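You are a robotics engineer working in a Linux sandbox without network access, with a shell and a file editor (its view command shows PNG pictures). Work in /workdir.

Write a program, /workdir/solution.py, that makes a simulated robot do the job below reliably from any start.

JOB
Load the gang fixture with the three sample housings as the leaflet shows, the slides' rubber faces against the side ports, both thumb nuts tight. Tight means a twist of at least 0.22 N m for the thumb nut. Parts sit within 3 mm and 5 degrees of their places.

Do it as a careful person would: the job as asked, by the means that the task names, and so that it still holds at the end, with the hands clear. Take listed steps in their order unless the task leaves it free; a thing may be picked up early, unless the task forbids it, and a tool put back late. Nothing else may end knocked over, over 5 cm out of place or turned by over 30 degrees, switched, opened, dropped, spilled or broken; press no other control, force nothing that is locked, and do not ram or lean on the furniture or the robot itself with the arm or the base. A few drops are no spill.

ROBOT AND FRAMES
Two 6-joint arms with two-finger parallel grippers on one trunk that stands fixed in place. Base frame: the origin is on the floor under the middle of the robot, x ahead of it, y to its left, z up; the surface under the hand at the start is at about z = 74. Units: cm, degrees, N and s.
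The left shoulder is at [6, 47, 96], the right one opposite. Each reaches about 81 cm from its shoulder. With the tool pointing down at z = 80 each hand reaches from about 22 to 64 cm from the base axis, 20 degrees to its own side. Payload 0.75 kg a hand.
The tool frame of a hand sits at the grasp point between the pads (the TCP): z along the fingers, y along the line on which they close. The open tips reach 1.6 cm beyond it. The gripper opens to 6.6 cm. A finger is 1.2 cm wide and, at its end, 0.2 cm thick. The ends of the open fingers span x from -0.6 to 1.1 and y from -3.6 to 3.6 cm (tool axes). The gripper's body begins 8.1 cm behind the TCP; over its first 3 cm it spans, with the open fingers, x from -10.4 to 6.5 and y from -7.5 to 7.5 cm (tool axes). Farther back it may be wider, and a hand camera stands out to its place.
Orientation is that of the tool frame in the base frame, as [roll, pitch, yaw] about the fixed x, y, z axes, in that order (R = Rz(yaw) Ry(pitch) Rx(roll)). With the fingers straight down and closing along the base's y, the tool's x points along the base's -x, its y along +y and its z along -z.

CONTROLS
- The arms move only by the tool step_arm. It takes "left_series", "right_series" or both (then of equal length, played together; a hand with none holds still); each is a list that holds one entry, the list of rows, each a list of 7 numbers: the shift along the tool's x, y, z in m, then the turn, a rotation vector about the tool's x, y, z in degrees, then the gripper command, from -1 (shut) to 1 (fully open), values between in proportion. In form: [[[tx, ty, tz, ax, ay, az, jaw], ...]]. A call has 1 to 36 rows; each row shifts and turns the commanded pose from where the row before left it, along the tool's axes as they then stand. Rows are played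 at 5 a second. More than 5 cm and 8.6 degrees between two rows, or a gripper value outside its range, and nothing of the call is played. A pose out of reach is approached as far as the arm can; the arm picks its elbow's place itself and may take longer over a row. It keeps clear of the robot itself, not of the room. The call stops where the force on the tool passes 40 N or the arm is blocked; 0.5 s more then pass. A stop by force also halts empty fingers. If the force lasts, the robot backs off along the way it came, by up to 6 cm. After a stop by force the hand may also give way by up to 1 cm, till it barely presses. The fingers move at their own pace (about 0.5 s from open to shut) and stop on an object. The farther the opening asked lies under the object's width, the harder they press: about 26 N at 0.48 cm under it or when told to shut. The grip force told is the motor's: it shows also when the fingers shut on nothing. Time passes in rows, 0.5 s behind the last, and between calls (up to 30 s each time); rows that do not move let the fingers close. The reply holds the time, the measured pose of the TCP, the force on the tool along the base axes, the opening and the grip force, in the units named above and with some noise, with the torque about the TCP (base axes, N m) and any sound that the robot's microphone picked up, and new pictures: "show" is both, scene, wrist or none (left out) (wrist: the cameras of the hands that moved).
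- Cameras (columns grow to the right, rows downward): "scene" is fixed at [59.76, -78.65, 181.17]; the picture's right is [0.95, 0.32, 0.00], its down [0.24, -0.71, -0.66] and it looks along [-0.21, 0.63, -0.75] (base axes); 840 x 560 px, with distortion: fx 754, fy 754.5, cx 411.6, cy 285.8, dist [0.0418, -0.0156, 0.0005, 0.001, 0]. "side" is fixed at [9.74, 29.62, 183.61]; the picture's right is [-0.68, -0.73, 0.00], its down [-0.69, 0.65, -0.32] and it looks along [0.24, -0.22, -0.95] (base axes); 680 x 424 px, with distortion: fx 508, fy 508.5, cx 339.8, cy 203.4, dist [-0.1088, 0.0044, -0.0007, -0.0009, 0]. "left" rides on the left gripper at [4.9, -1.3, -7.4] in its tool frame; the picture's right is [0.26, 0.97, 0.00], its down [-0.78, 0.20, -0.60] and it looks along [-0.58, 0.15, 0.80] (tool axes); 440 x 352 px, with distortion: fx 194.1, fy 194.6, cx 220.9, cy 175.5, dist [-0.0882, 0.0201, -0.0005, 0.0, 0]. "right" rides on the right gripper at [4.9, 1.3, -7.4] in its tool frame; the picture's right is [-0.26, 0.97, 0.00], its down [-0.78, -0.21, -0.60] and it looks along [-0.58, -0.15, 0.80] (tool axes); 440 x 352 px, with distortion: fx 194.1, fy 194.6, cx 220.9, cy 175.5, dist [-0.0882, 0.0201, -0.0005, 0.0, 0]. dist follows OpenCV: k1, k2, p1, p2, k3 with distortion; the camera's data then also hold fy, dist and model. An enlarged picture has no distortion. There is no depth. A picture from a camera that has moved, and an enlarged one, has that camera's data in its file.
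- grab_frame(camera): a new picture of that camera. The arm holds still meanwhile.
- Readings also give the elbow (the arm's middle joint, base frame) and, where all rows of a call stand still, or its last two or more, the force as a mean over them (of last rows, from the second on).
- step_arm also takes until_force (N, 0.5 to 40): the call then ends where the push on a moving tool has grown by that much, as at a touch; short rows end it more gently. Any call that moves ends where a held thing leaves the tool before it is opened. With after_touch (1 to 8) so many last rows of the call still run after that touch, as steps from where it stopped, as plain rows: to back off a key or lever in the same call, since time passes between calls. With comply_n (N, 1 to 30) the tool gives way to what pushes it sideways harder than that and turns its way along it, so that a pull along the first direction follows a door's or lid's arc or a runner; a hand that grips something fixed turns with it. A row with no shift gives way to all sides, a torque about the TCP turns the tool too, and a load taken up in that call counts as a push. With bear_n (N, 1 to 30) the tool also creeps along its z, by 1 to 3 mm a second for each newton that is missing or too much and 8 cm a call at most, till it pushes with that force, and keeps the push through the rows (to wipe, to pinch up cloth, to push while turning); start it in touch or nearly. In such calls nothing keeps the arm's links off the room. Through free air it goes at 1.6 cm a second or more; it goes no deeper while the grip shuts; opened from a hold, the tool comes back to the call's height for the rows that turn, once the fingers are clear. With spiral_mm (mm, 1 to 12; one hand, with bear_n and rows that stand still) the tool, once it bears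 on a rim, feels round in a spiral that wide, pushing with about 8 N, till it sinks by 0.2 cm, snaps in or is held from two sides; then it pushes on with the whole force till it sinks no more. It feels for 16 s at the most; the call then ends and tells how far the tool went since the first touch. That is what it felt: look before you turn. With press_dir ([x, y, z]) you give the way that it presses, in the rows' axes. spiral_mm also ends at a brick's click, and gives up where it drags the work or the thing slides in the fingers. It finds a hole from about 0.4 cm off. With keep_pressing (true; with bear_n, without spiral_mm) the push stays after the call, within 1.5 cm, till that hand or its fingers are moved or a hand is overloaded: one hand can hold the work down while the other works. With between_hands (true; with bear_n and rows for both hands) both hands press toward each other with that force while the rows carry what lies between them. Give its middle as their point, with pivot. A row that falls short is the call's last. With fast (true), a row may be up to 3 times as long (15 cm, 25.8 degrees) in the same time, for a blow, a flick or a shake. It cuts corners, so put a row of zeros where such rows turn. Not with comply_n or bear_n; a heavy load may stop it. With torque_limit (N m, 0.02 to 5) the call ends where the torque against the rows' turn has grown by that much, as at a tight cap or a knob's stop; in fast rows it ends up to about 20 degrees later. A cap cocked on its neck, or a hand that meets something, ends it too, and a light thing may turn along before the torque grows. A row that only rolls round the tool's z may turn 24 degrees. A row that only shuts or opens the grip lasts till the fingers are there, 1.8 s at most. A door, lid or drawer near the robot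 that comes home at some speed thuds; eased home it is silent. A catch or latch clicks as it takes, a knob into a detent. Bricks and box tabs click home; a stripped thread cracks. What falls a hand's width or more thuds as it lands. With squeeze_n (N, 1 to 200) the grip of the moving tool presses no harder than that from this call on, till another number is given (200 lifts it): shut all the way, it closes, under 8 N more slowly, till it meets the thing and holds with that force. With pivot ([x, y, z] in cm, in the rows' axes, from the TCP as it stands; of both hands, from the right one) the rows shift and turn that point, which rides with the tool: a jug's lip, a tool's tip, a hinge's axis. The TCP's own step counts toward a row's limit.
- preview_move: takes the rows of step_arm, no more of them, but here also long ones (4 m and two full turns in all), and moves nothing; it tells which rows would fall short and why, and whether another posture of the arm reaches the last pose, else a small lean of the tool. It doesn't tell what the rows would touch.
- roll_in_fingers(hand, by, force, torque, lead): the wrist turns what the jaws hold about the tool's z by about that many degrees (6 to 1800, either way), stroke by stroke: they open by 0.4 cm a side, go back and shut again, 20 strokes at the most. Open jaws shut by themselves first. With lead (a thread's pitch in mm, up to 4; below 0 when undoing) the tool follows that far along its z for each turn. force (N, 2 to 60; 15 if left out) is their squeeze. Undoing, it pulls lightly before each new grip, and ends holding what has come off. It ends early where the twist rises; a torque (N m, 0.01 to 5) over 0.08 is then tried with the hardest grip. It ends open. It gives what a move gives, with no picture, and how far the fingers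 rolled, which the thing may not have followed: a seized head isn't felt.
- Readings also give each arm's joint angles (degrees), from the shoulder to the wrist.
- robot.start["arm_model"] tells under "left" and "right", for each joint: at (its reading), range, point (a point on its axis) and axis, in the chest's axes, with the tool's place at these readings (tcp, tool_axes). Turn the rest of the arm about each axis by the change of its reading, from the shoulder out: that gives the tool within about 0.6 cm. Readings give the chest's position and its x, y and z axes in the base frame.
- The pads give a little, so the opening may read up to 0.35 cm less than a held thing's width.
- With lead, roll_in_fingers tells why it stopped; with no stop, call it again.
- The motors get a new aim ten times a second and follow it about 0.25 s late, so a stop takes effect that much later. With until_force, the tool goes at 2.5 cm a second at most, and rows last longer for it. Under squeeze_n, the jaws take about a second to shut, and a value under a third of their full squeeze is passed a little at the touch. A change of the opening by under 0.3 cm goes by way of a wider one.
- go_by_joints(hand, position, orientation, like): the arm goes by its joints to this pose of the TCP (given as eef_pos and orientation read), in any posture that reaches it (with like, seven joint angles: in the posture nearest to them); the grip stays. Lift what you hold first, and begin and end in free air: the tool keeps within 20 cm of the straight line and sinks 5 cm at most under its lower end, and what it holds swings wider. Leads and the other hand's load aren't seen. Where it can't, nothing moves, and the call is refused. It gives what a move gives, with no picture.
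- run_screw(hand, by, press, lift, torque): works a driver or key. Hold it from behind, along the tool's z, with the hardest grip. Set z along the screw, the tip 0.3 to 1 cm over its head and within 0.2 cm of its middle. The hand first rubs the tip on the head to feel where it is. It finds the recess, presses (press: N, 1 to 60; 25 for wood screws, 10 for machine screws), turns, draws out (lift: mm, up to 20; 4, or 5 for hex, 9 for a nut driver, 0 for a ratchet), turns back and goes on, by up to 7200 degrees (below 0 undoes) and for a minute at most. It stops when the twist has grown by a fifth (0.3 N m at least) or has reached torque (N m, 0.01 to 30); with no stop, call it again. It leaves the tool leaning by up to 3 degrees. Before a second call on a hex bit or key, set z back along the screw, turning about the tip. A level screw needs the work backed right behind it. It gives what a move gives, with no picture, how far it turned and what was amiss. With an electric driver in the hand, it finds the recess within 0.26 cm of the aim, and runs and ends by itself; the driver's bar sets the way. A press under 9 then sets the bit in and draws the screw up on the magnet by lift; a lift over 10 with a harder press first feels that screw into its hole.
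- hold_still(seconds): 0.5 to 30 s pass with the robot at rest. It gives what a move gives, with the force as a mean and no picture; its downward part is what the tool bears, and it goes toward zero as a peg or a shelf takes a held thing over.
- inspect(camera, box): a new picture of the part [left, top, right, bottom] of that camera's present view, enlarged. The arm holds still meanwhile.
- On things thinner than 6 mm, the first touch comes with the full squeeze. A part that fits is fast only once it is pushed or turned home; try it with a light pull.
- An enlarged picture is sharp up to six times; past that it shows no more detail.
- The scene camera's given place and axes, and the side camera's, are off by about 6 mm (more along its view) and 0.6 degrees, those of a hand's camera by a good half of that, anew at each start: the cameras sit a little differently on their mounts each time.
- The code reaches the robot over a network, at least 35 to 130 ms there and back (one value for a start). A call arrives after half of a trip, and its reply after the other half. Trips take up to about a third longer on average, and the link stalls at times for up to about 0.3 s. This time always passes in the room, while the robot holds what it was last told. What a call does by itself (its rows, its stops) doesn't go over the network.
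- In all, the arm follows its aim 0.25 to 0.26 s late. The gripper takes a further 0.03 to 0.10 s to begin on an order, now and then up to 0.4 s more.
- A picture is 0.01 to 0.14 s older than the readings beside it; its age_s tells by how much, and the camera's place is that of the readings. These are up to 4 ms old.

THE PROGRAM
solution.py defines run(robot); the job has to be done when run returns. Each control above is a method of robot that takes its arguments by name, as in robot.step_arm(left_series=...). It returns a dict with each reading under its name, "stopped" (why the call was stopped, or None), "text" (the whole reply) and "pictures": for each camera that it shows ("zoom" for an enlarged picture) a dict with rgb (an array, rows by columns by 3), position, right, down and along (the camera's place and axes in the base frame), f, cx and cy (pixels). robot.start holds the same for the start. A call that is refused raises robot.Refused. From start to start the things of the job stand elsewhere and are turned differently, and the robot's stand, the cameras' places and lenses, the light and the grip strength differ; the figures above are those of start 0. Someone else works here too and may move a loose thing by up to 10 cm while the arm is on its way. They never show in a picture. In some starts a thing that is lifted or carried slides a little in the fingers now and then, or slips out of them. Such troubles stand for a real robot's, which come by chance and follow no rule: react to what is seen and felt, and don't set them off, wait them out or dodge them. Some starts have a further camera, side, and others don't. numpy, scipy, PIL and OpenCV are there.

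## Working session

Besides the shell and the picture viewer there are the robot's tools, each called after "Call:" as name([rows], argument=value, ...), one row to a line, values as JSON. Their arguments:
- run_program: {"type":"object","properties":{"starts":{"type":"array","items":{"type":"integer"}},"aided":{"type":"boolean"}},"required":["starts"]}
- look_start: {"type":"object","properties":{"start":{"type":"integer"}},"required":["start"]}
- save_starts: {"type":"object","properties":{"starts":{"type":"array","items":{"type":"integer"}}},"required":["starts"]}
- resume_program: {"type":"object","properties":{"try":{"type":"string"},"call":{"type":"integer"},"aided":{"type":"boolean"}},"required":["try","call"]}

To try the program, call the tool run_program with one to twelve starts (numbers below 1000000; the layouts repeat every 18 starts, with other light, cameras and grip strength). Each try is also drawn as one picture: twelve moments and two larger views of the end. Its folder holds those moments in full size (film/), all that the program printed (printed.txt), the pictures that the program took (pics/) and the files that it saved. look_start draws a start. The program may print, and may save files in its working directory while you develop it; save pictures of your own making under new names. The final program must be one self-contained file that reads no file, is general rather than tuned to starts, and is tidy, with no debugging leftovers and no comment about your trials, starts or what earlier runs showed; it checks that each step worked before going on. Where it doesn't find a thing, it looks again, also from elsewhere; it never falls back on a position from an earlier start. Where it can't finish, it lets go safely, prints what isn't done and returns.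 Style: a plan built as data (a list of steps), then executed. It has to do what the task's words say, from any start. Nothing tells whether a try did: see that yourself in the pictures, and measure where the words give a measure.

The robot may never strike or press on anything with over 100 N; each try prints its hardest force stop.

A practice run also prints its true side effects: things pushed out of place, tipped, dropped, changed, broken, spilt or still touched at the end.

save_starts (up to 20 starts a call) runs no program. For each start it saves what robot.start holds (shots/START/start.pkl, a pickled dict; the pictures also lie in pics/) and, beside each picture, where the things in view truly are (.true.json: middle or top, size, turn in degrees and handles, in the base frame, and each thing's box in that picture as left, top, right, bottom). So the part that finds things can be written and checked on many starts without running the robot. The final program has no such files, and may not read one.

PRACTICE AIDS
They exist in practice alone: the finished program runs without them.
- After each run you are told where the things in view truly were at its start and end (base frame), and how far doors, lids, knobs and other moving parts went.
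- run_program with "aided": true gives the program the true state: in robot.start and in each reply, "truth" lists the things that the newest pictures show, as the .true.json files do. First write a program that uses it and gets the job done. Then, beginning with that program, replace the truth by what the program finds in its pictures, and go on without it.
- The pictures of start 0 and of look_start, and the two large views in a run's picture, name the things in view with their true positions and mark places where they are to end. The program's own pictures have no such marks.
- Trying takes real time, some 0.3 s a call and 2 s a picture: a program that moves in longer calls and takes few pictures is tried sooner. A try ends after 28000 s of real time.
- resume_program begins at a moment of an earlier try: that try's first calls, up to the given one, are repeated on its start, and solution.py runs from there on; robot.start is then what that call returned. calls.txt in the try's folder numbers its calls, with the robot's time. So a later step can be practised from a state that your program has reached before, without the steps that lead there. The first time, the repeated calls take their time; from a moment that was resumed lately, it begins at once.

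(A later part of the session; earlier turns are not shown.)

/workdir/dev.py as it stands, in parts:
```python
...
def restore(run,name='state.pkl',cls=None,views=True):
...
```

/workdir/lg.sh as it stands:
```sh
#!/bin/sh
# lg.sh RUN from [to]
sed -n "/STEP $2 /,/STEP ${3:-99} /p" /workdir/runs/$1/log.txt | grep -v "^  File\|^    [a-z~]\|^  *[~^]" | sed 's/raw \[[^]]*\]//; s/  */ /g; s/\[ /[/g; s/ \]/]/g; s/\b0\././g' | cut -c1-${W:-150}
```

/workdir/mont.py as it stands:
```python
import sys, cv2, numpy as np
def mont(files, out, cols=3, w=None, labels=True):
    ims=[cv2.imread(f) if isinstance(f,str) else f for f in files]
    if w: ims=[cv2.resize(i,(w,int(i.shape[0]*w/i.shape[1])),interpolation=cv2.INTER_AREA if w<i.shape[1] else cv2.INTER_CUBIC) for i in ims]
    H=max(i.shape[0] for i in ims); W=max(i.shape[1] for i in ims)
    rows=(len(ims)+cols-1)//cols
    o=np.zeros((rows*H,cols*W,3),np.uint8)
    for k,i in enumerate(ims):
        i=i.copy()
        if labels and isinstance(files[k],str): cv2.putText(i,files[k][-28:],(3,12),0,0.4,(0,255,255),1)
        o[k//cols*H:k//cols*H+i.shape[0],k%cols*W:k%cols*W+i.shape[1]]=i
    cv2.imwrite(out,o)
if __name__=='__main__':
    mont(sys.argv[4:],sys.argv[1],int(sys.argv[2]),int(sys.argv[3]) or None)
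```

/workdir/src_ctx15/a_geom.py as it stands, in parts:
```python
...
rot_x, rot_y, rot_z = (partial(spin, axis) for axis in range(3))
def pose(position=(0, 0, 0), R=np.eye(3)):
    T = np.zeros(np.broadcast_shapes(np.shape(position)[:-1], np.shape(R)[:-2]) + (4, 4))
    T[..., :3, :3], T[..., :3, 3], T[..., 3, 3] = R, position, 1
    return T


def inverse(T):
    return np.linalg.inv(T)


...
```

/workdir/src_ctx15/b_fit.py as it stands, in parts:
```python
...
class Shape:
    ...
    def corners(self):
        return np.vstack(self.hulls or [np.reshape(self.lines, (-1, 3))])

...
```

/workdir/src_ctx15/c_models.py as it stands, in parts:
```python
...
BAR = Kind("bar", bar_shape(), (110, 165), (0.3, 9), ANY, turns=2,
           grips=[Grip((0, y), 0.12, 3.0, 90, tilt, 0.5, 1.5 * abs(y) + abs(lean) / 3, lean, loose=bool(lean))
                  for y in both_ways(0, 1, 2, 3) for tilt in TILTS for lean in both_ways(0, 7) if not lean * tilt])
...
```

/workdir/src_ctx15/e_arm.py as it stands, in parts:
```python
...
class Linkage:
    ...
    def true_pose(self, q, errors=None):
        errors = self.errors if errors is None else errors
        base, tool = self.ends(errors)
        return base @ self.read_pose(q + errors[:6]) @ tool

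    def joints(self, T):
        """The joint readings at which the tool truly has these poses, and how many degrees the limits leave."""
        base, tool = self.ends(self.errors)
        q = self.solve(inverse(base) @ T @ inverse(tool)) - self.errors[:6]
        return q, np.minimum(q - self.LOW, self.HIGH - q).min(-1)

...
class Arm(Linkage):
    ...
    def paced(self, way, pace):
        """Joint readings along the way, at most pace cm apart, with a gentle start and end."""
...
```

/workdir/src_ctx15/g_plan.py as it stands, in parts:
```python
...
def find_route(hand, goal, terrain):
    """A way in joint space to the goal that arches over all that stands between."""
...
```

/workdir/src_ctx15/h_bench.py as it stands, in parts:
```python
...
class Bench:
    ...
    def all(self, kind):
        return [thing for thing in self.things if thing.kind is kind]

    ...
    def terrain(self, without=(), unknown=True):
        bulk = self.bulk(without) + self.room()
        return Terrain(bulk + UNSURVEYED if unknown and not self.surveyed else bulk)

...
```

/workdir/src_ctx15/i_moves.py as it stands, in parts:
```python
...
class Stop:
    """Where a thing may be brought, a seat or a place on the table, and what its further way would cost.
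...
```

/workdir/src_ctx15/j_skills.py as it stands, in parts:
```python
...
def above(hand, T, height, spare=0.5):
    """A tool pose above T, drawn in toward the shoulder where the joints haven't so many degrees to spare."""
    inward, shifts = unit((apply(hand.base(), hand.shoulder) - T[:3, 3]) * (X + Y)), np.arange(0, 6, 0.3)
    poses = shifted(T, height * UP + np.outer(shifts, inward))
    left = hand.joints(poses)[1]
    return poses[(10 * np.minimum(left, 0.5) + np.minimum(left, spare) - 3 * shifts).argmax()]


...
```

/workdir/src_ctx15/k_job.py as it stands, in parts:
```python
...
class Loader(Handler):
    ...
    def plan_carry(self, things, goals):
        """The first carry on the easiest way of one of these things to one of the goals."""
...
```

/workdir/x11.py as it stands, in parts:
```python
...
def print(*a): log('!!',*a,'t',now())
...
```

```bash
cd /workdir && cat dev.py | head -80; cat > t77.py <<'E'
from dev import *
b=restore('045_start89')
for n in range(93,102):
    v=b.views[n]; print(n,v.hand.side,v.q.round(1),v.hand.true_pose(v.q)[:3,3].round(1))
print(b.hands[0].errors.round(1), b.hands[0].HIGH)
E
python3 t77.py
```

```text
import os
os.environ['OMP_NUM_THREADS']=os.environ['OPENBLAS_NUM_THREADS']='1'
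from scipy.optimize import least_squares
import glob, pickle, json, time
for f in sorted(glob.glob('/workdir/src/[a-z]_*.py')): exec(compile(open(f).read(),f,'exec'))
from mont import mont
def overlay(view,shape,T,k=1,col=(0,255,0),im=None,gamma=0.6,step=2.):
    if im is None:
        im=(255*(view.rgb/255.)**gamma).astype(np.uint8)[...,::-1].copy()
        im=cv2.resize(im,None,fx=k,fy=k,interpolation=cv2.INTER_CUBIC)
    _,px,_=shape.visible_edges(view,T,step)
    for u in (px+.5)*k-.5:
        im[int(round(u[1]))%im.shape[0],int(round(u[0]))%im.shape[1]]=col
    return im
def load(p): return pickle.load(open(p,'rb'))
np.set_printoptions(precision=2,suppress=True,linewidth=170)
def bundle(make,P,free,items,reaches=(6,4,3,2,2),psig=0.15,step=4.,verbose=True):
    """items: dicts with view,T,sig ; refines P (dict) and the poses."""
    P=dict(P); P00=dict(P)
    for it in items: it.setdefault('T0',it['T'].copy()); it.setdefault('tw',np.zeros(6))
    for reach in reaches:
        S=make(P); Ss=[make({**P,k:P[k]+1e-5}) for k in free]; n=len(free); N=n+6*len(items)
        blocks=[]
        for i,it in enumerate(items):
            v,T=it['view'],it['T']; eye=apply(inverse(T),v.eye); sp=step*v.pixel_size(apply(T,S.middle))*1.00137
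            X,D=S.edges(eye,sp); keep=v.inside(v.project(apply(T,X)),3)
            keep[keep]=~S.bulk.hides(eye,X[keep])&~v.blockers.hides(v.eye,apply(T,X[keep]))
            px=v.project(apply(T,X[keep])); nr=unit(v.project(apply(T,(X+.01*D)[keep]))-px)[:,::-1]*[1,-1]
            J=np.zeros((len(px),n+6))
            for j,Sj in enumerate(Ss):
                Xj=Sj.edges(eye,sp)[0]
                if len(Xj)==len(X): J[:,j]=((v.project(apply(T,Xj[keep]))-px)*nr).sum(1)/1e-5
            for j in range(6): J[:,n+j]=((v.project(apply(twisted(it['T0'],it['tw']+.001*np.eye(6)[j],it['T0'][:3,3]),X[keep]))-px)*nr).sum(1)/.001
            blocks.append((np.r_[:n,n+6*i:n+6*i+6],J,*v.edge_peaks(px,nr,reach+1,1))); v.blurred={}
            if not len(px): blocks.pop()
        pr=np.r_[np.full(n,psig),np.concatenate([it['sig'] for it in items])]**-2.
        cur=np.r_[[P[k]-P00[k] for k in free],np.concatenate([it['tw'] for it in items])]; d=np.zeros(N)
        for width in np.geomspace(.6*reach,.3*reach,4):
            H=np.diag(pr); g=-pr*cur; sh=[]
            for idx,J,off,st in blocks:
                miss=off-(J@d[idx])[:,None]; W=st*np.exp(-.5*(miss/width)**2); b=np.arange(len(J)),W.argmax(1); w=W[b]/(2*width)**2
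                H[np.ix_(idx,idx)]+=J.T@(J*w[:,None]); g[idx]+=J.T@(w*off[b]); sh.append(((abs(miss[b])<1.1)&(st[b]>.33)).mean())
            d=np.linalg.solve(H,g)
        for j,k in enumerate(free): P[k]+=d[j]
        for i,it in enumerate(items): it['tw']=it['tw']+d[n+6*i:n+6*i+6]; it['T']=twisted(it['T0'],it['tw'],it['T0'][:3,3]); it['share']=sh[i]
        if verbose: print(reach,np.mean(sh))
    sd=np.sqrt(np.diag(np.linalg.inv(H)))
    print(', '.join(f'{k}={P[k]:.3f}'+(f'(?{sd[j]:.2f})' if sd[j]>.02 else '') for j,k in enumerate(free)))
    return P
def log(*a): print(*[round(x, 2) if isinstance(x, float) else x for x in a])
KINDS={k.name:k for k in globals().values() if isinstance(k,Kind)}
class FakeRobot:
    def __init__(s,n=0): s.start=load(f'/workdir/shots/{n}/start.pkl')
    def grab_frame(s,camera): return dict(pictures={camera:s.start['pictures'][camera]})
def restore(run,name='state.pkl',cls=None,views=True):
    S=load(f'/workdir/runs/{run}/{name}'); b=(cls or Bench)(FakeRobot()); H={h.side:h for h in b.hands}
    for k,d in S['hands'].items(): H[k].__dict__.update(d)
    if run.startswith('016'):
        for h in b.hands: h.stand=shifted(h.stand,0.2*UP)
    if os.path.exists(f'/workdir/runs/{run}/views.pkl') and views:
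        F=open(f'/workdir/runs/{run}/views.pkl','rb')
        try:
            while 1: d=pickle.load(F); d['rgb']=cv2.imdecode(d.pop('jpg'),1); S['views'].append(d)
        except EOFError: pass
    for d in S['views']:
        v=View.__new__(View); v.__dict__.update(d); v.hand=H[d['side']]; v.blurred={}; v.blockers=Bulk(); b.views.append(v)
    b.things=[Thing(KINDS[n],T) for n,T,_ in S['things']]; b.extra=S['extra']
    return b
FIX={**{s:(47,11) for s in(0,2,8,9,13,15,16)},**{s:(57,1) for s in(1,3,7,11,14)},5:(52,6),10:(52,6),4:(47,6),6:(47,21),12:(42,6),17:(42,6)}
NAMES={'sample housing':(HOUSING,180),'blanking slide':(SLIDE,90),'clamp bar':(BAR,90),'sealing sleeve':(SLEEVE,0),'test nipple':(NIPPLE,0),'thumb nut':(NUT,0)}
def true_things(s):
    from vis import truth
    out=[]; F=np.r_[FIX[s%18],74]
    for t in truth(s%18):
        if t['name'] in NAMES:
            k,y=NAMES[t['name']]; T=pose(np.r_[t['centre'][:2],t['foot_top_z'][0]]-F,rot_z(t['yaw']+y))
            if t.get('tilt',0)>45: T=pose(np.r_[t['centre'][:2],74]-F,rot_z(t['yaw']+90))@k.rests[1]
            out.append(Thing(k,T))
    return out
LEAF={1:(12.26,-10.27,3),4:(15.13,13,0),6:(21.8,-10.8,0),9:(20.17,-9.88,-3),13:(20.55,-8.08,1),17:(16.3,1.67,8),0:(16.8,5.2,-2),2:(24.6,-.2,0),3:(16.2,6.2,7),5:(20.2,1.8,-15),7:(18.5,-9.9,3),8:(22.1,8.3,-5),10:(20.3,7.4,-3),11:(24.4,.8,0),12:(21,-2.5,11),14:(21.1,4.8,-8),15:(20.1,4,-2),16:(18,11.4,7)}
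93 left [-19.5  35.4  88.1  11.8  60.8 -21.3] [ 8.2 28.8  6.8]
94 left [-16.6  34.7  88.    4.7  58.5 -15.9] [ 9.2 28.8  7.3]
95 left [-37.1  20.1  37.9   4.8 125.3  17.3] [-3.6 17.5 44.3]
96 left [-37.1  20.1  37.9   4.8 125.3  17.3] [-3.6 17.5 44.3]
97 left [-40.9  34.2  16.    7.2 113.8  36.6] [ 2.9  9.6 43.9]
98 left [-40.9  34.3  15.9   7.2 113.9  36.6] [ 2.9  9.6 43.9]
99 left [-51.7  32.8  70.7  -5.3  75.5  37.3] [-6.4 -0.5 17.5]
100 left [-51.7  32.9  70.7  -5.3  75.5  37.3] [-6.4 -0.5 17.5]
101 left [-59.8  20.  111.3 -25.3  48.9  29.1] [-21.9   3.1  10. ]
[ 0.5 -0.1 -0.3 -3.7 -1.8  0.1  7.1  2.3 -0.  -0.   0.   0.7  0.  -0.  -0.1 -0.2 -0.3  0. ] [120  67 150 150 122 170]
```

View /workdir/runs/045_start89/film.png

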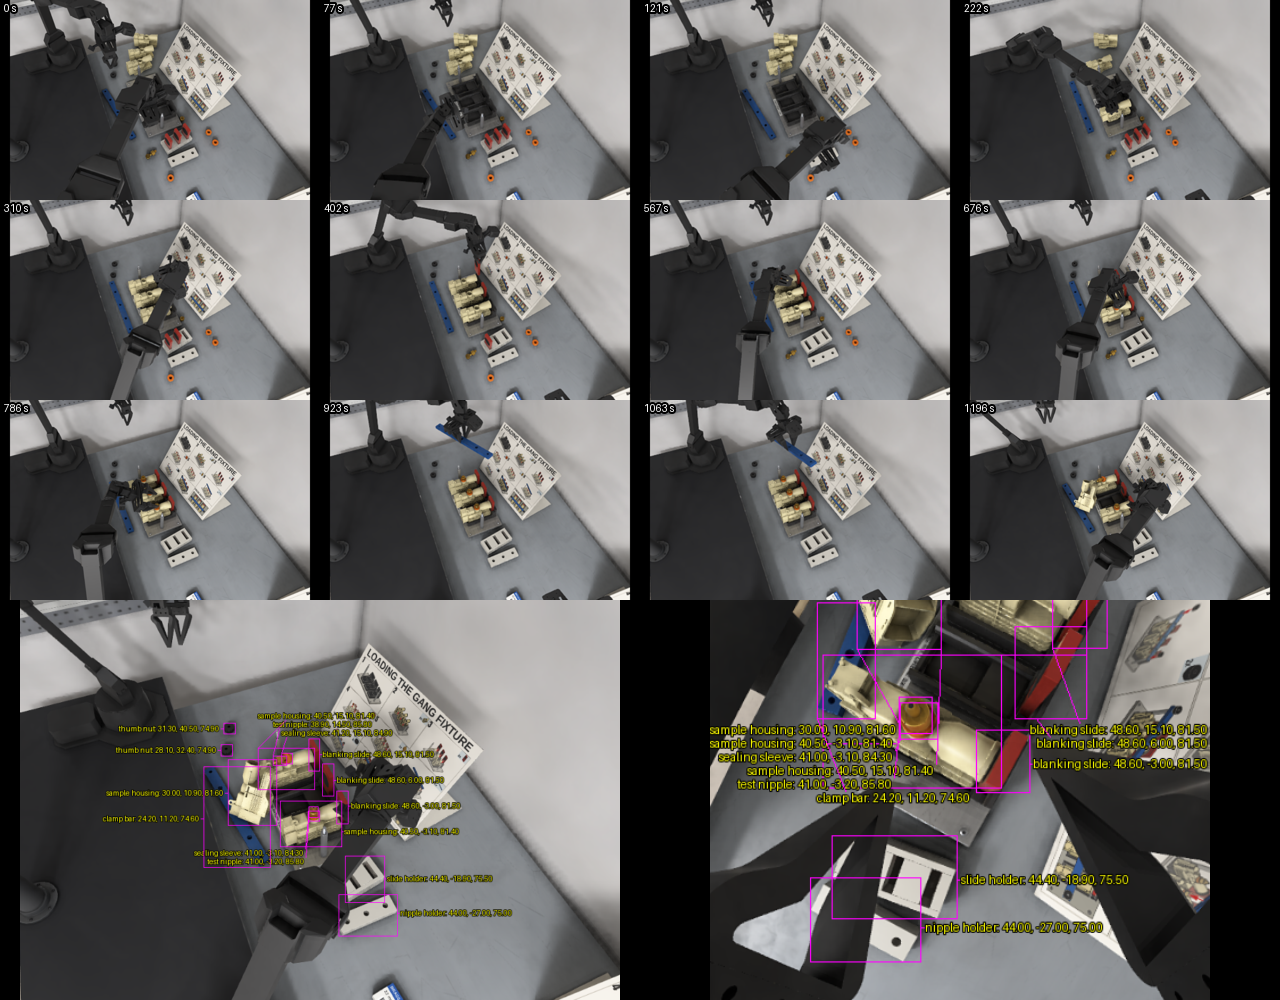

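```bash
cd /workdir && cat > t78.py <<'E'
from dev import *
b0=restore('045_start89')
b=restore('045_start89','step18.pkl',Loader,views=False); b.surveyed=True
h=b.hands[0]; bar=b.all(BAR)[0]
bar.T=pose([7.95,29.02,0.1],rot_z(179+90))
print(bar.corners.min(0),bar.corners.max(0))
c=b.plan_carry([bar],[Stop(b.seats['bar'].T,b.seats['bar'])])
print(c.hand.side,c.cost,h.joints(c.pick))
h.load=bar; bar.grip=c.grip.settled; bar.held=inverse(bar.grip.T); h.width=3; h.opening=0
h.q=h.joints(above(h,c.pick,0.7+2.5,9))[0]
goal=h.joints(above(h,c.target@inverse(bar.held),c.stop.rise+2.8,11))[0]
print(h.q,goal)
way=find_route(h,goal,b.terrain([bar]))
P=h.paced(np.array([h.q,*way]),3.6)
for q in P: print(q,h.true_pose(q)[:3,3])
E
python3 t78.py; grep -a -n "" runs/045_start89/printed.txt | tail -5
```

```text
[-9.07 27.22  0.1 ] [24.97 30.82  1.3 ]
left 0.25039784873711796 (array([-16.21,  40.1 ,  90.45,   3.44,  51.81, -14.01]), np.float64(26.896262135889728))
[-16.21  36.33  90.17   3.46  55.86 -14.04] [-50.39  43.78  46.08   3.78  92.66  40.62]
[-16.24  34.28  90.13   3.46  57.94 -13.99] [ 8.12 29.02  6.73]
[-16.39  30.25  89.94   3.46  62.17 -13.76] [ 7.71 29.01 10.08]
[-16.72  26.36  89.52   3.46  66.49 -13.23] [ 7.11 28.9  13.41]
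[-17.22  22.6   88.88   3.46  70.89 -12.44] [ 6.3  28.72 16.69]
[-17.91  19.02  87.98   3.47  75.37 -11.33] [ 5.32 28.45 19.92]
[-18.79  15.62  86.84   3.48  79.91  -9.91] [ 4.16 28.11 23.09]
[-19.91  12.46  85.41   3.49  84.51  -8.13] [ 2.83 27.69 26.19]
[-21.26   9.55  83.66   3.5   89.17  -5.97] [ 1.35 27.18 29.2 ]
[-22.89   6.94  81.56   3.52  93.89  -3.36] [-0.26 26.59 32.13]
[-24.85   4.71  79.04   3.54  98.66  -0.23] [-2.01 25.89 34.97]
[-27.2    2.98  76.01   3.56 103.43   3.52] [-3.82 25.05 37.67]
[-29.64   2.06  72.85   3.58 107.51   7.43] [-5.4  24.13 39.86]
[-32.06   1.88  69.73   3.61 110.82  11.31] [-6.67 23.14 41.54]
[-34.47   2.39  66.62   3.63 113.43  15.16] [-7.63 22.01 42.75]
[-36.86   3.59  63.53   3.65 115.33  18.98] [-8.26 20.68 43.51]
[-39.24   5.48  60.47   3.67 116.52  22.78] [-8.58 19.08 43.8 ]
[-41.6    8.16  57.43   3.7  116.89  26.55] [-8.54 17.11 43.53]
[-43.93  11.87  54.42   3.72 116.2   30.28] [-8.08 14.63 42.48]
[-45.92  16.17  51.85   3.74 114.47  33.46] [-7.3  11.94 40.67]
[-47.33  20.26  50.03   3.75 112.21  35.73] [-6.41  9.54 38.49]
[-48.37  24.19  48.69   3.76 109.63  37.38] [-5.51  7.4  36.05]
[-49.12  27.96  47.72   3.77 106.82  38.58] [-4.6   5.5  33.42]
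[-49.67  31.63  47.02   3.77 103.86  39.46] [-3.74  3.82 30.62]
[-50.04  35.2   46.54   3.78 100.77  40.05] [-2.9   2.37 27.7 ]
[-50.26  38.68  46.25   3.78  97.58  40.41] [-2.11  1.14 24.65]
[-50.37  42.09  46.11   3.78  94.31  40.58] [-1.37  0.13 21.52]
[-50.39  43.78  46.08   3.78  92.66  40.62] [-1.03 -0.3  19.92]
1:FAILED step 18 bar
```

```bash
cd /workdir && cat > solution.py <<'E'
def run(robot):
    print(robot.start["stopped"])
    print(robot.start["text"][:1500])
E
```

```text
(no output)
```

Call:
resume_program(try="045_start89", call=585, aided=true)

```text
start 89: the program ran to its end; ended at 891 s after 0 calls; force stops 0; side effects: fx bar is still touched; picture: runs/046_start89/film.png
truly, at the start (base frame, cm): sample housing middle [44.2, 31.0, 79.2], turned -175.0 degrees; blanking slide middle [39.7, -19.6, 79.9], turned -81.0 degrees; sealing sleeve middle [35.0, -33.1, 74.9], turned -160.0 degrees; test nipple middle [29.3, -20.8, 75.9], turned -58.0 degrees; sample housing middle [48.3, 38.8, 79.2], turned 177.0 degrees; blanking slide middle [44.5, -18.9, 79.9], turned -81.0 degrees; sealing sleeve middle [60.9, -20.7, 74.9], turned 102.0 degrees; test nipple middle [52.2, -9.4, 75.8], turned 62.0 degrees; sample housing middle [55.1, 49.1, 79.2], turned 155.0 degrees; blanking slide middle [49.2, -18.2, 79.9], turned -81.0 degrees; sealing sleeve middle [61.2, -26.5, 74.9], turned 84.0 degrees; test nipple middle [32.1, -19.8, 75.1], turned 105.0 degrees; clamp bar middle [23.4, 7.4, 74.6], turned -80.0 degrees; thumb nut middle [28.1, 32.4, 74.9], turned 77.0 degrees; thumb nut middle [31.3, 40.5, 74.9], turned 0.0 degrees; slide holder middle [44.5, -18.9, 75.5], turned -81.0 degrees
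truly, at the end (base frame, cm): sample housing middle [40.5, 6.1, 81.4], turned 180.0 degrees; blanking slide middle [48.6, -3.0, 81.5], turned -89.0 degrees; sealing sleeve middle [41.1, 15.1, 84.3], turned 52.0 degrees; test nipple middle [41.1, 15.0, 85.8], turned -179.0 degrees; sample housing middle [40.5, -3.1, 81.4], turned 180.0 degrees; blanking slide middle [48.6, 15.1, 81.5], turned -90.0 degrees; sealing sleeve middle [41.0, -3.1, 84.3], turned 72.0 degrees; test nipple middle [41.0, 6.1, 85.8], turned 47.0 degrees; sample housing middle [40.5, 15.1, 81.4], turned -180.0 degrees; blanking slide middle [48.6, 6.0, 81.5], turned -90.0 degrees; sealing sleeve middle [41.0, 6.1, 84.3], turned 87.0 degrees; test nipple middle [41.0, -3.2, 85.8], turned -85.0 degrees; clamp bar middle [38.3, 23.9, 117.0], turned 127.0 degrees; thumb nut middle [28.1, 32.4, 74.9], turned 77.0 degrees; thumb nut middle [31.3, 40.5, 74.9], turned 0.0 degrees; bush pack middle [40.5, -46.0, 75.0], turned -84.0 degrees
None
t: 890.6
left_eef_pos: [38.88, 23.74, 118.13]
left_orientation: [177.2, -4.1, 128.3]
left_contact_force: [-8.9, 8.0, -11.9]
left_ft_torque: [-0.03, -0.04, 0.1]
left_width: 2.99
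left_grip_force: 32.7
left_joint angles: [37.1, 20.3, 0.0, 37.6, -4.6, 125.3, -17.3]
left_elbow: [18.92, 37.33, 122.22]
left hand out of reach, approached as far as the arm can: row 15 (row 15: joint 5 at its end (1 is at the shoulder); short by 0.8 cm and 2.0 degrees)
right_eef_pos: [41.17, -56.57, 105.21]
right_orientation: [-179.5, 0.7, 179.6]
right_contact_force: [0.6, 0.1, 0.5]
right_ft_torque: [0.01, 0.0, 0.01]
right_width: 6.54
right_grip_force: 0.1
right_joint angles: [-15.0, 0.4, 0.0, 91.0, -0.3, 87.8, -14.7]
right_elbow: [12.05, -48.42, 125.91]
left joints allow a turn about the tool's z of: [150.0, -190.0]
chest position: [-0.01, -0.0, 96.01]
chest axes: [[1.0, 0.0, 0.0], [0.0, 1.0, 0.0], [0.0, 0.0, 1.0]]
```

```bash
cd /workdir
W=150 ./lg.sh 045_start95 4 5| grep -v "judge\|line up\|trim\|ends" | head -70; echo ....; W=150 ./lg.sh 045_start95 17 | grep -v "judge\|line up\|trim\|ends\|guesses\|candidate" | head -120
```

```text
STEP 4 fetch sleeve nipple t 218.1 cpu 48.93 MB 302
 carry right slide [-.99 -24.72 .47] to None [11.07 -5.91 1.59] sweep [2.03 -11.52 .] tilt 48 yaw 180 w 1.2 cost 36.43 t 218.1
 look 35 slide 0 [.09 .02 .05 -.01 .2 -.58] .9 246 1.02
 width 1.13 1.2 [.1 .01 .11]
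 look 36 slide 0 [-.03 -.05 .08 -.74 -.07 .69] .91 208 2.37
 look 36 slide 1 [-.05 -.05 .09 -.71 -.3 .79] .91 207 2.69
 short 2.43 9.7
 short 2.38 15.4
 TRUTH slide centre [10.9 -6. 12.8] believed [10.39 -6.48 13.22] foot 7.2 yaw -160.0 tilt 12
 TRUTH slide centre [8.7 -23.9 5.9] believed [10.39 -6.48 13.22] foot .6 yaw -86.0 tilt 0
 TRUTH slide centre [3.9 -24.2 5.9] believed [10.39 -6.48 13.22] foot .6 yaw -86.0 tilt 0
!! fetch: the right hand has met something t 253.0
 carry right slide [10.37 -6.5 7.92] to None [-11.5 9.5 .] sweep None tilt 48 yaw 180 w 1.2 cost 13.35 t 255.0
 look 37 slide 0 [-.02 -.06 -. -.27 -.93 1.01] .5 115 3.31
 look 37 slide 1 [-.09 -.23 .26 -10.04 2.27 .78] .88 181 1.32
 TRUTH slide centre [-14. 8. 6.3] believed [-13.91 8.18 6.41] foot .5 yaw -103.0 tilt 18
 TRUTH slide centre [3.9 -24.2 5.9] believed [-13.91 8.18 6.41] foot .6 yaw -86.0 tilt 0
 TRUTH slide centre [8.7 -23.9 5.9] believed [-13.91 8.18 6.41] foot .6 yaw -86.0 tilt 0
!! fetch: the slide has slid in the fingers t 260.2
 carry right slide [-14.34 7.01 1.26] to None [-11.5 8. .] sweep None tilt 59 yaw 179 w 1.2 cost 15.68 t 265.8
 look 38 slide 0 [. -. -.01 -.09 -. .04] .86 158 .07
 look 38 slide 1 [.01 .06 -.03 -.72 .03 .06] .9 165 .54
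 set down [.05 -.06 -.34]
 set down [-. -.27 -.33]
 set down [-.11 -.51 -.31]
 look 39 slide 0 [.07 .17 .04 .03 .12 -1.12] .91 146 1.04
 TRUTH slide centre [-11.6 8.1 5.3] believed [-11.43 8.17 5.34] foot .0 yaw -91.0 tilt 0
 search nipple 8
 guesses nipple [.58, .0, .0, .54]
 search nipple 14
 candidate nipple [11.87 -7.94 -.18] 1 0 .61 .64 26.1 .82 True
 candidate nipple [10.45 -8.4 1.14] 0 25 .61 .58 22.62 .71 True
 candidate nipple [12.65 -5.77 1.1] 0 -109 .63 .59 24.64 .72 True
 candidate nipple [11.77 -8.06 3.63] -1 -180 .62 .6 27.82 .72 True
 candidate nipple [11.76 -8.07 3.64] -1 -180 .62 .61 28.48 .74 True
 candidate nipple [10.2 -9.97 2.5] 0 52 .49 .63 28.33 .72 False
 candidate nipple [10.15 -10.09 2.54] 0 48 .5 .66 30.08 .75 False
 guesses nipple [.82, .0, .0, .0, .9]
 candidate nipple [11.98 -8.04 -.15] 1 0 .9 .71 73.91 .98 True
 candidate nipple [11.97 -8.06 3.62] -1 -180 .8 .6 71.22 .78 True
 guesses nipple [.98, 1.06]
 found [-.03 -.03 1. 12.14 -7.83 -.96]
 TRUTH nipple centre [11.9 -7.9 1.8] believed [12.09 -7.9 .89] foot .0 yaw -106.0 tilt 0
 TRUTH nipple centre [-17.2 -22.6 1.8] believed [12.09 -7.9 .89] foot .0 yaw -20.0 tilt 0
 TRUTH nipple centre [-8.4 -35.1 1.8] believed [12.09 -7.9 .89] foot .0 yaw 99.0 tilt 0
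 carry right slide [-11.44 8.17 .04] to None [11.26 -5.64 1.52] sweep [1.51 -8.57 .] tilt 48 yaw 180 w 1.2 cost 43.11 t 317.6
 look 47 slide 0 [-.06 . -.1 -.03 -.12 -.09] .79 222 1.02
 width 1.13 1.2 [.05 -. -.04]
 look 48 slide 0 [-.05 -.05 -.25 .45 -.11 .67] .86 197 9.8
 look 48 slide 1 [.02 -.03 -.26 .62 -.43 1.47] .86 202 2.22
 short 2.69 12.5
 TRUTH slide centre [10.3 -5.9 13.] believed [10.25 -6.55 13.29] foot 7.4 yaw -159.0 tilt 10
 TRUTH slide centre [8.7 -23.9 5.9] believed [10.25 -6.55 13.29] foot .6 yaw -86.0 tilt 0
 TRUTH slide centre [3.9 -24.2 5.9] believed [10.25 -6.55 13.29] foot .6 yaw -86.0 tilt 0
!! fetch: the right hand has met something t 350.9
 carry right slide [10.26 -6.45 7.99] to None [-11.5 9.5 .] sweep None tilt 48 yaw 180 w 1.2 cost 13.35 t 353.0
 look 49 slide 0 [-.02 -.06 .08 -.48 -1.35 1.48] .54 131 7.31
 look 49 slide 1 [-.05 -.1 .18 -9.94 1.87 1.21] .85 198 1.25
 TRUTH slide centre [-12.9 8.7 8.] believed [-12.78 8.82 8.14] foot 2.4 yaw -103.0 tilt 13
 TRUTH slide centre [3.9 -24.2 5.9] believed [-12.78 8.82 8.14] foot .6 yaw -86.0 tilt 0
 TRUTH slide centre [8.7 -23.9 5.9] believed [-12.78 8.82 8.14] foot .6 yaw -86.0 tilt 0
!! fetch: the slide has slid in the fingers t 358.2
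 carry right slide [-13.08 7.84 2.94] to None [-11.5 8. .] sweep None tilt 58 yaw 178 w 1.2 cost 15.46 t 360.7
 look 50 slide 0 [-. .01 -.02 -.07 .05 .04] .85 177 .09
 look 50 slide 1 [.05 .43 -.24 -6.13 .91 .25] .82 180 2.16
 set down [.02 -.07 -.23]
 set down [-.1 -.19 -.25]
 set down [-.19 -.29 -.2]
 look 51 slide 0 [.23 .13 .03 .02 .14 -.36] .9 162 1.18
 TRUTH slide centre [-11.4 8. 5.3] believed [-11.27 8.13 5.33] foot .0 yaw -90.0 tilt 0
....
STEP 17 load right nipple t 1066.8 cpu 148.81 MB 492
!! load: a nipple cannot be gripped where it seems to be t 1066.8
 search nipple 8
 found [.7 -.71 -.02 13.59 -11.66 1.]
 TRUTH nipple centre [14.8 -12.7 1.1] believed [14.89 -12.97 .97] foot -.5 yaw -135.0 tilt 90
 TRUTH nipple centre [-1.1 . 11.8] believed [14.89 -12.97 .97] foot 10.0 yaw -145.0 tilt 0
 TRUTH nipple centre [-.8 8.9 11.8] believed [14.89 -12.97 .97] foot 10.0 yaw 36.0 tilt 0
!! load: a nipple cannot be gripped where it seems to be t 1086.0
 search nipple 8
 found [.7 -.71 -.03 13.5 -11.63 1.01]
 TRUTH nipple centre [14.8 -12.7 1.1] believed [14.8 -12.94 .96] foot -.5 yaw -135.0 tilt 90
 TRUTH nipple centre [-1.1 . 11.8] believed [14.8 -12.94 .96] foot 10.0 yaw -145.0 tilt 0
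 TRUTH nipple centre [-.8 8.9 11.8] believed [14.8 -12.94 .96] foot 10.0 yaw 36.0 tilt 0
!! load: a nipple cannot be gripped where it seems to be t 1099.9
 search nipple 8
 found [.7 -.71 . 13.54 -11.51 1.1]
 TRUTH nipple centre [14.8 -12.7 1.1] believed [14.84 -12.83 1.1] foot -.5 yaw -135.0 tilt 90
 TRUTH nipple centre [-1.1 . 11.8] believed [14.84 -12.83 1.1] foot 10.0 yaw -145.0 tilt 0
 TRUTH nipple centre [-.8 8.9 11.8] believed [14.84 -12.83 1.1] foot 10.0 yaw 36.0 tilt 0
!! load: a nipple cannot be gripped where it seems to be t 1112.2
 search nipple 8
 found [.71 -.71 -.01 13.54 -11.46 1.09]
 TRUTH nipple centre [14.8 -12.7 1.1] believed [14.85 -12.77 1.06] foot -.5 yaw -135.0 tilt 90
 TRUTH nipple centre [-1.1 . 11.8] believed [14.85 -12.77 1.06] foot 10.0 yaw -145.0 tilt 0
 TRUTH nipple centre [-.8 8.9 11.8] believed [14.85 -12.77 1.06] foot 10.0 yaw 36.0 tilt 0
 carry right slide [6.65 -9. 2.2] to None [12.47 -14.3 .7] sweep [.47 2.66 .] tilt 42 yaw 90 w 4.38 cost 102.73 t 1127.3
 look 138 slide 0 [.07 -.33 -.06 .19 .05 1.1] .83 204 2.46
 width 4.35 4.38 [.13 -.07 .19]
 look 139 slide 0 [.13 .08 -.05 -.05 -.63 .45] .69 193 3.25
 look 139 slide 1 [.07 .02 -.03 .66 -1.32 -.61] .74 205 .92
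 sweep [.15 .03 .1]
 sweep [.11 -.12 -.01]
 sweep [-.27 -.22 -1.19]
 TRUTH slide centre [12.2 -12.4 11.7] believed [12.58 -14.31 11.53] foot 6.4 yaw -30.0 tilt 1
 carry right slide [12.65 -14.31 6.23] to None [-11.5 -1. .] sweep None tilt 42 yaw 90 w 4.38 cost 13.28 t 1168.5
 look 140 slide 0 [-.02 . -.02 -.14 -. .07] .72 206 .11
 look 140 slide 1 [-.23 -.02 .04 .06 -1.15 .04] .73 212 .38
 short .43 1.1
 set down [-. .02 .02]
 look 141 slide 0 [-.02 -. -.03 -.05 -.17 -.69] .72 257 .67
 look 141 slide 1 [-.04 -. .01 -.06 -.53 -.55] .73 261 1.13
 TRUTH slide centre [-11.6 -.8 5.3] believed [-11.52 -1. 5.27] foot .0 yaw -90.0 tilt 0
 search nipple 8
 search nipple 14
 found [.81 -.59 . 13.74 -9.79 1.1]
 TRUTH nipple centre [15.2 -10.8 1.1] believed [15.23 -10.89 1.1] foot -.4 yaw -126.0 tilt 90
 TRUTH nipple centre [-1.1 . 11.8] believed [15.23 -10.89 1.1] foot 10.0 yaw -145.0 tilt 0
 TRUTH nipple centre [-.8 8.9 11.8] believed [15.23 -10.89 1.1] foot 10.0 yaw 36.0 tilt 0
 carry right slide [-11.51 -1.01 -.03] to right slide [6.65 -9. 2.2] sweep None tilt 42 yaw 99 w 4.5 cost 7.31 t 1226.2
 look 149 slide 0 [.08 .02 -.1 .11 -.07 .93] .66 237 1.28
 look 149 slide 1 [.04 .04 -.07 -.4 -.36 2.05] .7 254 1.38
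 short .17 2.8
 width 4.45 4.5 [-.08 .1 .16]
 look 150 slide 0 [.02 -.04 .1 1.19 .76 -1.14] .77 248 7.91
 look 150 slide 1 [.07 -.05 .09 1.31 1.16 -1.12] .8 255 2.51
 look 151 fixture 0 [. . . . . .] .0 0 .0
 look 151 fixture 1 [. . . . . .] .0 0 .0
 short .62 -1.3
 short .69 1.1
 short .39 .5
 short .39 .1
 insert .9 [.04 -.01 -8.59] [1.5, 2.2, -3.1]
 insert .9 [-.08 -. -7.92] [12.7, 12.5, -.8]
 insert .9 [-.01 .01 -7.05] [14.0, 13.8, -1.1]
 insert .9 [-.14 -.12 -6.91] [10.2, 9.3, -1.1]
 insert 1.3 [.06 .12 -4.94] [1.5, 1.7, 1.2]
 insert .9 [-.17 .13 -3.67] [3.8, 1.9, 3.4]
 insert .9 [-.34 .31 -2.46] [12.3, 11.8, -3.9]
 insert .9 [-.01 .48 -1.08] [-6.9, -9.6, 1.5]
 insert .9 [-.07 .39 -.05] [-7.1, -6.7, 1.0]
 look 152 slide 0 [.07 -.01 -.02 .03 .06 -.03] .6 99 .33
 look 152 slide 1 [-.03 -.03 -.04 .35 -3.06 .01] .66 105 .06
 look 153 fixture 0 [.05 -.34 -. -.05 .07 .07] .75 78 5.44
 look 154 slide 0 [.03 -.04 -.11 -.03 .09 .06] .69 140 .4
 look 154 slide 1 [.02 -.04 -.12 -.35 .9 -.16] .81 164 .61
 put off .15 .98
 TRUTH slide centre [6.6 -9. 7.5] believed [6.65 -9. 7.5] foot 2.2 yaw -90.0 tilt 0
 carry right slide [6.65 -9. 2.2] to None [12.88 -12.35 .7] sweep [.47 2.66 .] tilt 45 yaw 90 w 4.38 cost 116.39 t 1282.6
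 look 155 slide 0 [.03 -.34 -.1 .09 .04 .28] .83 196 2.23
 width 4.32 4.38 [.02 .04 .01]
 look 156 slide 0 [.1 .05 .02 .29 -.37 .08] .72 199 2.29
 look 156 slide 1 [.09 .04 .02 .27 -.46 -.36] .74 206 4.14
 sweep [.09 -.13 .2]
 sweep [-.05 .08 .05]
 sweep [.07 -.17 -.04]
 TRUTH slide centre [12.5 -10.6 11.6] believed [13.01 -12.48 11.89] foot 6.3 yaw -30.0 tilt 1
 carry right slide [13.06 -12.52 6.59] to None [-11.5 -1. .] sweep None tilt 45 yaw 90 w 4.38 cost 14.66 t 1318.8
 look 157 slide 0 [-.04 . -.03 -.17 -.12 .05] .66 182 .29
 look 157 slide 1 [-.06 .01 -.02 -.28 -.25 -.35] .66 182 .23
 set down [.06 .04 .06]
 look 158 slide 0 [-.16 .09 -.01 -.02 -.19 -.69] .71 253 1.03
 look 158 slide 1 [-.17 .09 .02 -.07 -.57 -.3] .72 260 1.38
 TRUTH slide centre [-11.7 -.7 5.3] believed [-11.66 -.91 5.29] foot .0 yaw -90.0 tilt 0
 search nipple 8
 found [.85 -.52 -.02 14.19 -8.17 .78]
 TRUTH nipple centre [15.6 -9. 1.1] believed [15.77 -9.14 .75] foot -.4 yaw -122.0 tilt 90
 TRUTH nipple centre [-1.1 . 11.8] believed [15.77 -9.14 .75] foot 10.0 yaw -145.0 tilt 0
 TRUTH nipple centre [-.8 8.9 11.8] believed [15.77 -9.14 .75] foot 10.0 yaw 36.0 tilt 0
 carry right slide [-11.64 -.91 -.01] to right slide [6.65 -9. 2.2] sweep None tilt 42 yaw 99 w 4.5 cost 7.32 t 1345.6
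 look 162 slide 0 [-.09 -.12 -.23 -.2 -.22 .54] .68 254 5.36
 look 162 slide 1 [-.08 -.13 -.23 -.39 -.43 .57] .68 254 2.73
 short .28 2.6
 width 4.43 4.5 [-. .05 .01]
 look 163 slide 0 [.05 -.02 -.36 -.46 .12 .41] .74 226 6.86
 look 163 slide 1 [.09 -.02 -.38 -.51 .33 1.26] .8 239 1.58
 look 164 fixture 0 [. . . . . .] .0 0 .0
 look 164 fixture 1 [. . . . . .] .0 0 .0
 short .9 -.4
 insert .9 [. -.12 -8.28] [12.3, 13.4, -.5]
 insert .9 [-.12 -.03 -7.49] [13.1, 13.3, -.9]
 insert .9 [-.02 .09 -7.08] [-5.1, -6.1, -.3]
 insert .9 [-.12 -.02 -6.2] [-3.8, -2.7, .8]
 insert .9 [-.07 -.04 -5.21] [.4, 1.0, -.2]
 insert .9 [.05 -.12 -4.33] [1.2, 1.9, 1.0]
 insert .9 [-.38 -.25 -3.98] [11.4, 12.2, -1.4]
 insert .9 [-.63 -.17 -3.99] [9.4, 10.6, .1]
 insert 1.3 [-.83 -.31 -3.98] [3.9, 5.1, 9.8]
 look 165 slide 0 [-.28 .09 .11 -.76 .41 .55] .57 176 9.13
 look 165 slide 1 [-.02 .01 .02 -.24 2.42 .52] .76 226 6.08
 look 166 fixture 0 [. . . . . .] .0 0 .0
```

```bash
cd /workdir && W=150 ./lg.sh 045_start94 2 | grep -a "nipple\|!!" | head -30; grep -n "HOLDER" src/c_models.py
```

```text
 candidate nipple [-11.23 -30.78 -.01] 1 0 .49 .66 46.74 .81 True
 candidate nipple [-12.55 -35.24 .07] 1 0 .45 .73 54.43 .87 True
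 candidate nipple [-12.56 -35.28 3.73] -1 180 .43 .71 55.2 .77 True
 candidate nipple [-11.23 -30.78 -.01] 1 0 .5 .66 46.74 .81 True
 candidate nipple holder [-4.18 -32.23 .23] 1 3 .5 .6 134.98 .75 True
 candidate nipple holder [-1.32 -32.1 .13] 1 2 .46 .74 179.42 .88 True
!! survey: not all found: nipple t 246.4
!! survey: not all found: nipple t 388.1
!! survey: not all found: nipple t 523.3
!! survey: not all found: nipple t 665.8
!! survey: not all found: nipple t 821.0
!! survey: not all found: nipple t 968.8
!! survey: not all found: nipple t 1132.0
!! survey: not all found: nipple t 1284.1
!! survey: not all found: nipple t 1449.0
!! survey: not all found: nipple t 1621.5
!! survey: not all found: nipple t 1819.0
283:SLIDE_HOLDER = Kind("slide holder", Shape().box((-6.8, 6.8), (-3.2, 3.2), (0, 3)), ANY, (-9, 0.2), (0.2, 9), turns=2)
284:NIPPLE_HOLDER = Kind("nipple holder", Shape().box((-6.8, 6.8), (-2, 2), (0, 2)), ANY, (-9, 0.2), (0.2, 9), turns=2)
285:HOLDERS = {SLIDE: SLIDE_HOLDER, NIPPLE: NIPPLE_HOLDER}
```

```bash
cd /workdir && W=150 ./lg.sh 045_start90 22 | grep -v "short" | head -70; echo ....; W=150 ./lg.sh 045_start87 19 20 | grep -v "judge\|trim\|ends\|guesses\|candidate" | head -40;  echo ....; W=150 ./lg.sh 045_start91 20 21 | grep -v "judge\|trim\|ends\|guesses\|candidate" | head -40
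```

```text
STEP 22 tighten right nut t 1037.1 cpu 76.22 MB 273
 line up [-.1 -.1 -.11]
 stroke 109.8 5.17 [-1.09 -15.77 16.19] .14 3.18 None
 line up [.06 .02 .23]
 stroke 142.0 5.56 [-.92 -15.03 15.97] -.06 3.2 STOP
 line up [-. -.05 -.02]
 stroke 68.2 5.75 [-.74 -15.97 15.91] .0 3.2 STOP
!! The right nut takes .3 N m after 5.8 turns. t 1109.8
STEP 23 tighten left nut t 1109.8 cpu 76.43 MB 273
 line up [.02 .04 -.07]
 stroke 3.4 7.02 [-.99 15.53 15.97] -.47 3.18 STOP
!! The left nut takes .3 N m after 7.0 turns. t 1135.0
STEP 24 tighten right nut t 1135.0 cpu 76.58 MB 273
 line up [.1 -.05 .24]
 line up [-.01 -.1 .06]
 stroke 108.9 6.06 [-1.12 -15.64 16.06] .12 3.33 None
 line up [.03 .01 -.11]
 stroke 329.5 6.97 [-1.03 -15.64 16.09] .16 3.21 None
 line up [-.04 -.06 .04]
 stroke 329.4 7.89 [-.99 -15.56 15.92] .31 3.22 None
 line up [.03 -.05 -.01]
 stroke 107.0 8.18 [-1.08 -15.69 16.04] -.29 3.24 STOP
 line up [-.01 .16 .34]
 line up [.02 .02 .34]
 line up [.01 .02 .48]
 line up [-.04 -.01 -.22]
 stroke 108.0 8.48 [-1.12 -15.61 16.07] .23 3.18 None
 line up [.02 .02 -.06]
 stroke 269.2 9.23 [-1.23 -15.31 16.18] -.28 3.19 STOP
 line up [.04 .08 .54]
 line up [-.03 -.06 -.15]
 stroke 45.0 9.36 [-1.03 -15.68 16.14] -.11 3.23 STOP
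!! The right nut takes .3 N m after 9.4 turns. t 1283.5
STEP 25 park t 1283.5 cpu 76.94 MB 273
DONE 1292.0
....
STEP 19 load right nut t 1009.3 cpu 106.18 MB 335
 carry left nut [-19.14 23.96 .] to None [-16. -11.5 .] sweep None tilt 10 yaw 90 w 3.28 cost 9.45 t 1009.3
 look 124 nut 0 [.06 -.02 -.18 -.01 -.02 -.] .73 188 2.29
 line up [.05 -.03 -.04]
 width 3.27 3.28 [-.01 .01 -.01]
 look 125 nut 0 [-.01 -.06 .03 -. .02 -.01] .65 152 .33
 look 125 nut 1 [-.02 -.06 .02 .37 -.31 -.] .81 188 1.1
 line up [-.02 .06 .2]
 set down [.05 -.1 .11]
 look 126 nut 0 [-.12 .22 -.12 -.01 . .] .77 193 1.66
 TRUTH nut centre [-16.1 -11.2 .9] believed [-16.12 -11.28 .78] foot .0 yaw 17.0 tilt 0
 carry right nut [-16.12 -11.28 -.12] to right nut [-1.03 -15.5 14.48] sweep None tilt 0 yaw 90 w 3.28 cost 2.38 t 870.3
 look 127 nut 0 [-.1 .07 -.01 -. . .] .73 180 .17
 look 127 nut 1 [-.11 .07 -.04 .03 .1 -.01] .79 195 .1
 line up [.07 .19 .29]
 width 3.26 3.28 [.04 . .3]
 look 128 nut 0 [. -.09 .15 .03 -.04 .01] .58 142 2.24
 look 128 nut 1 [.08 -.1 .05 .94 -2.25 .14] .87 203 3.04
 look 129 fixture 0 [.07 .02 -.03 .03 -.03 .04] .82 331 .43
 short .29 1.4
 line up [-.08 -.09 .21]
 line up [-.02 .03 .69]
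 line up [-.05 -.07 .13]
 insert .9 [-.07 .01 .16] [4.7, 5.2, 10.0]
 stroke 99.1 .28 [-1.02 -15.48 15.99] .07 3.24 None
 thread .6 [.21 .05 .22] -.6
 line up [.15 .15 .84]
 line up [.09 .03 -.04]
 stroke 329.7 1.19 [-1. -15.39 15.87] .11 3.25 None
 line up [-.02 -.23 .3]
 line up [.01 .09 -.03]
 stroke 329.7 2.11 [-1.04 -15.42 15.82] .11 3.18 None
 stroke 329.5 3.02 [-.97 -15.32 16.04] .11 3.18 None
 line up [-.02 .12 -.03]
 stroke 329.9 3.94 [-1.02 -15.4 15.93] .11 3.18 None
 TRUTH nut centre [-1. -15.5 14.9] believed [-1.03 -15.5 15.38] foot 14.0 yaw -130.0 tilt 0
 TRUTH nut centre [-16.6 32.4 .9] believed [-1.03 -15.5 15.38] foot .0 yaw -113.0 tilt 0
!! load: the right arm was stopped: stopped in row 5 (right hand): the force on the tool passed its limit at 46 N (the readings are from after the sto
STEP 20 load left nut t 1166.3 cpu 109.98 MB 335
....
STEP 20 load left nut t 1204.7 cpu 119.55 MB 343
 carry left nut [-15.72 27.09 .] to left nut [-1.03 15.5 14.48] sweep None tilt 0 yaw 90 w 3.28 cost 1.94 t 1077.8
 look 126 nut 0 [.01 -.04 -.22 . .02 .] .76 196 3.37
 line up [-.1 -.01 .09]
 width 3.29 3.28 [.06 -.12 .16]
 look 127 nut 0 [-.14 -.1 .04 .02 .06 .] .82 206 1.45
 look 128 fixture 0 [.06 .06 -.12 -.06 .11 -.2] .77 278 2.91
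 line up [.49 -.2 .29]
 line up [.22 -.06 .3]
 line up [.13 -.19 .45]
 line up [.26 -.19 .39]
 line up [-.04 -.03 .57]
 stroke 241.8 .67 [-.95 15.64 16.15] .1 3.29 None
 thread .6 [-.04 -.02 .13] 6.1
 line up [. .04 -.03]
 stroke 329.4 1.59 [-.94 15.62 16.25] .12 3.3 None
 line up [.1 -.13 .61]
 line up [.12 -.03 .68]
 short .84 1.4
 line up [.05 -.06 .29]
 line up [.04 -. .03]
 stroke 329.8 2.5 [-1.09 15.66 15.94] .13 3.29 None
 short .49 .4
 line up [.08 -.09 -.1]
 stroke 329.7 3.42 [-1.01 15.66 16.1] .15 3.24 None
 TRUTH nut centre [-1. 15.5 15.] believed [-1.03 15.5 15.38] foot 14.1 yaw 173.0 tilt 0
 TRUTH nut centre [-1. -15.5 14.8] believed [-1.03 15.5 15.38] foot 13.9 yaw -87.0 tilt 0
!! load: the left arm was stopped: stopped in row 14 (left hand): the force on the tool passed its limit at 43 N (the readings are from after the stop
STEP 21 tighten left nut t 1313.9 cpu 120.27 MB 343
```

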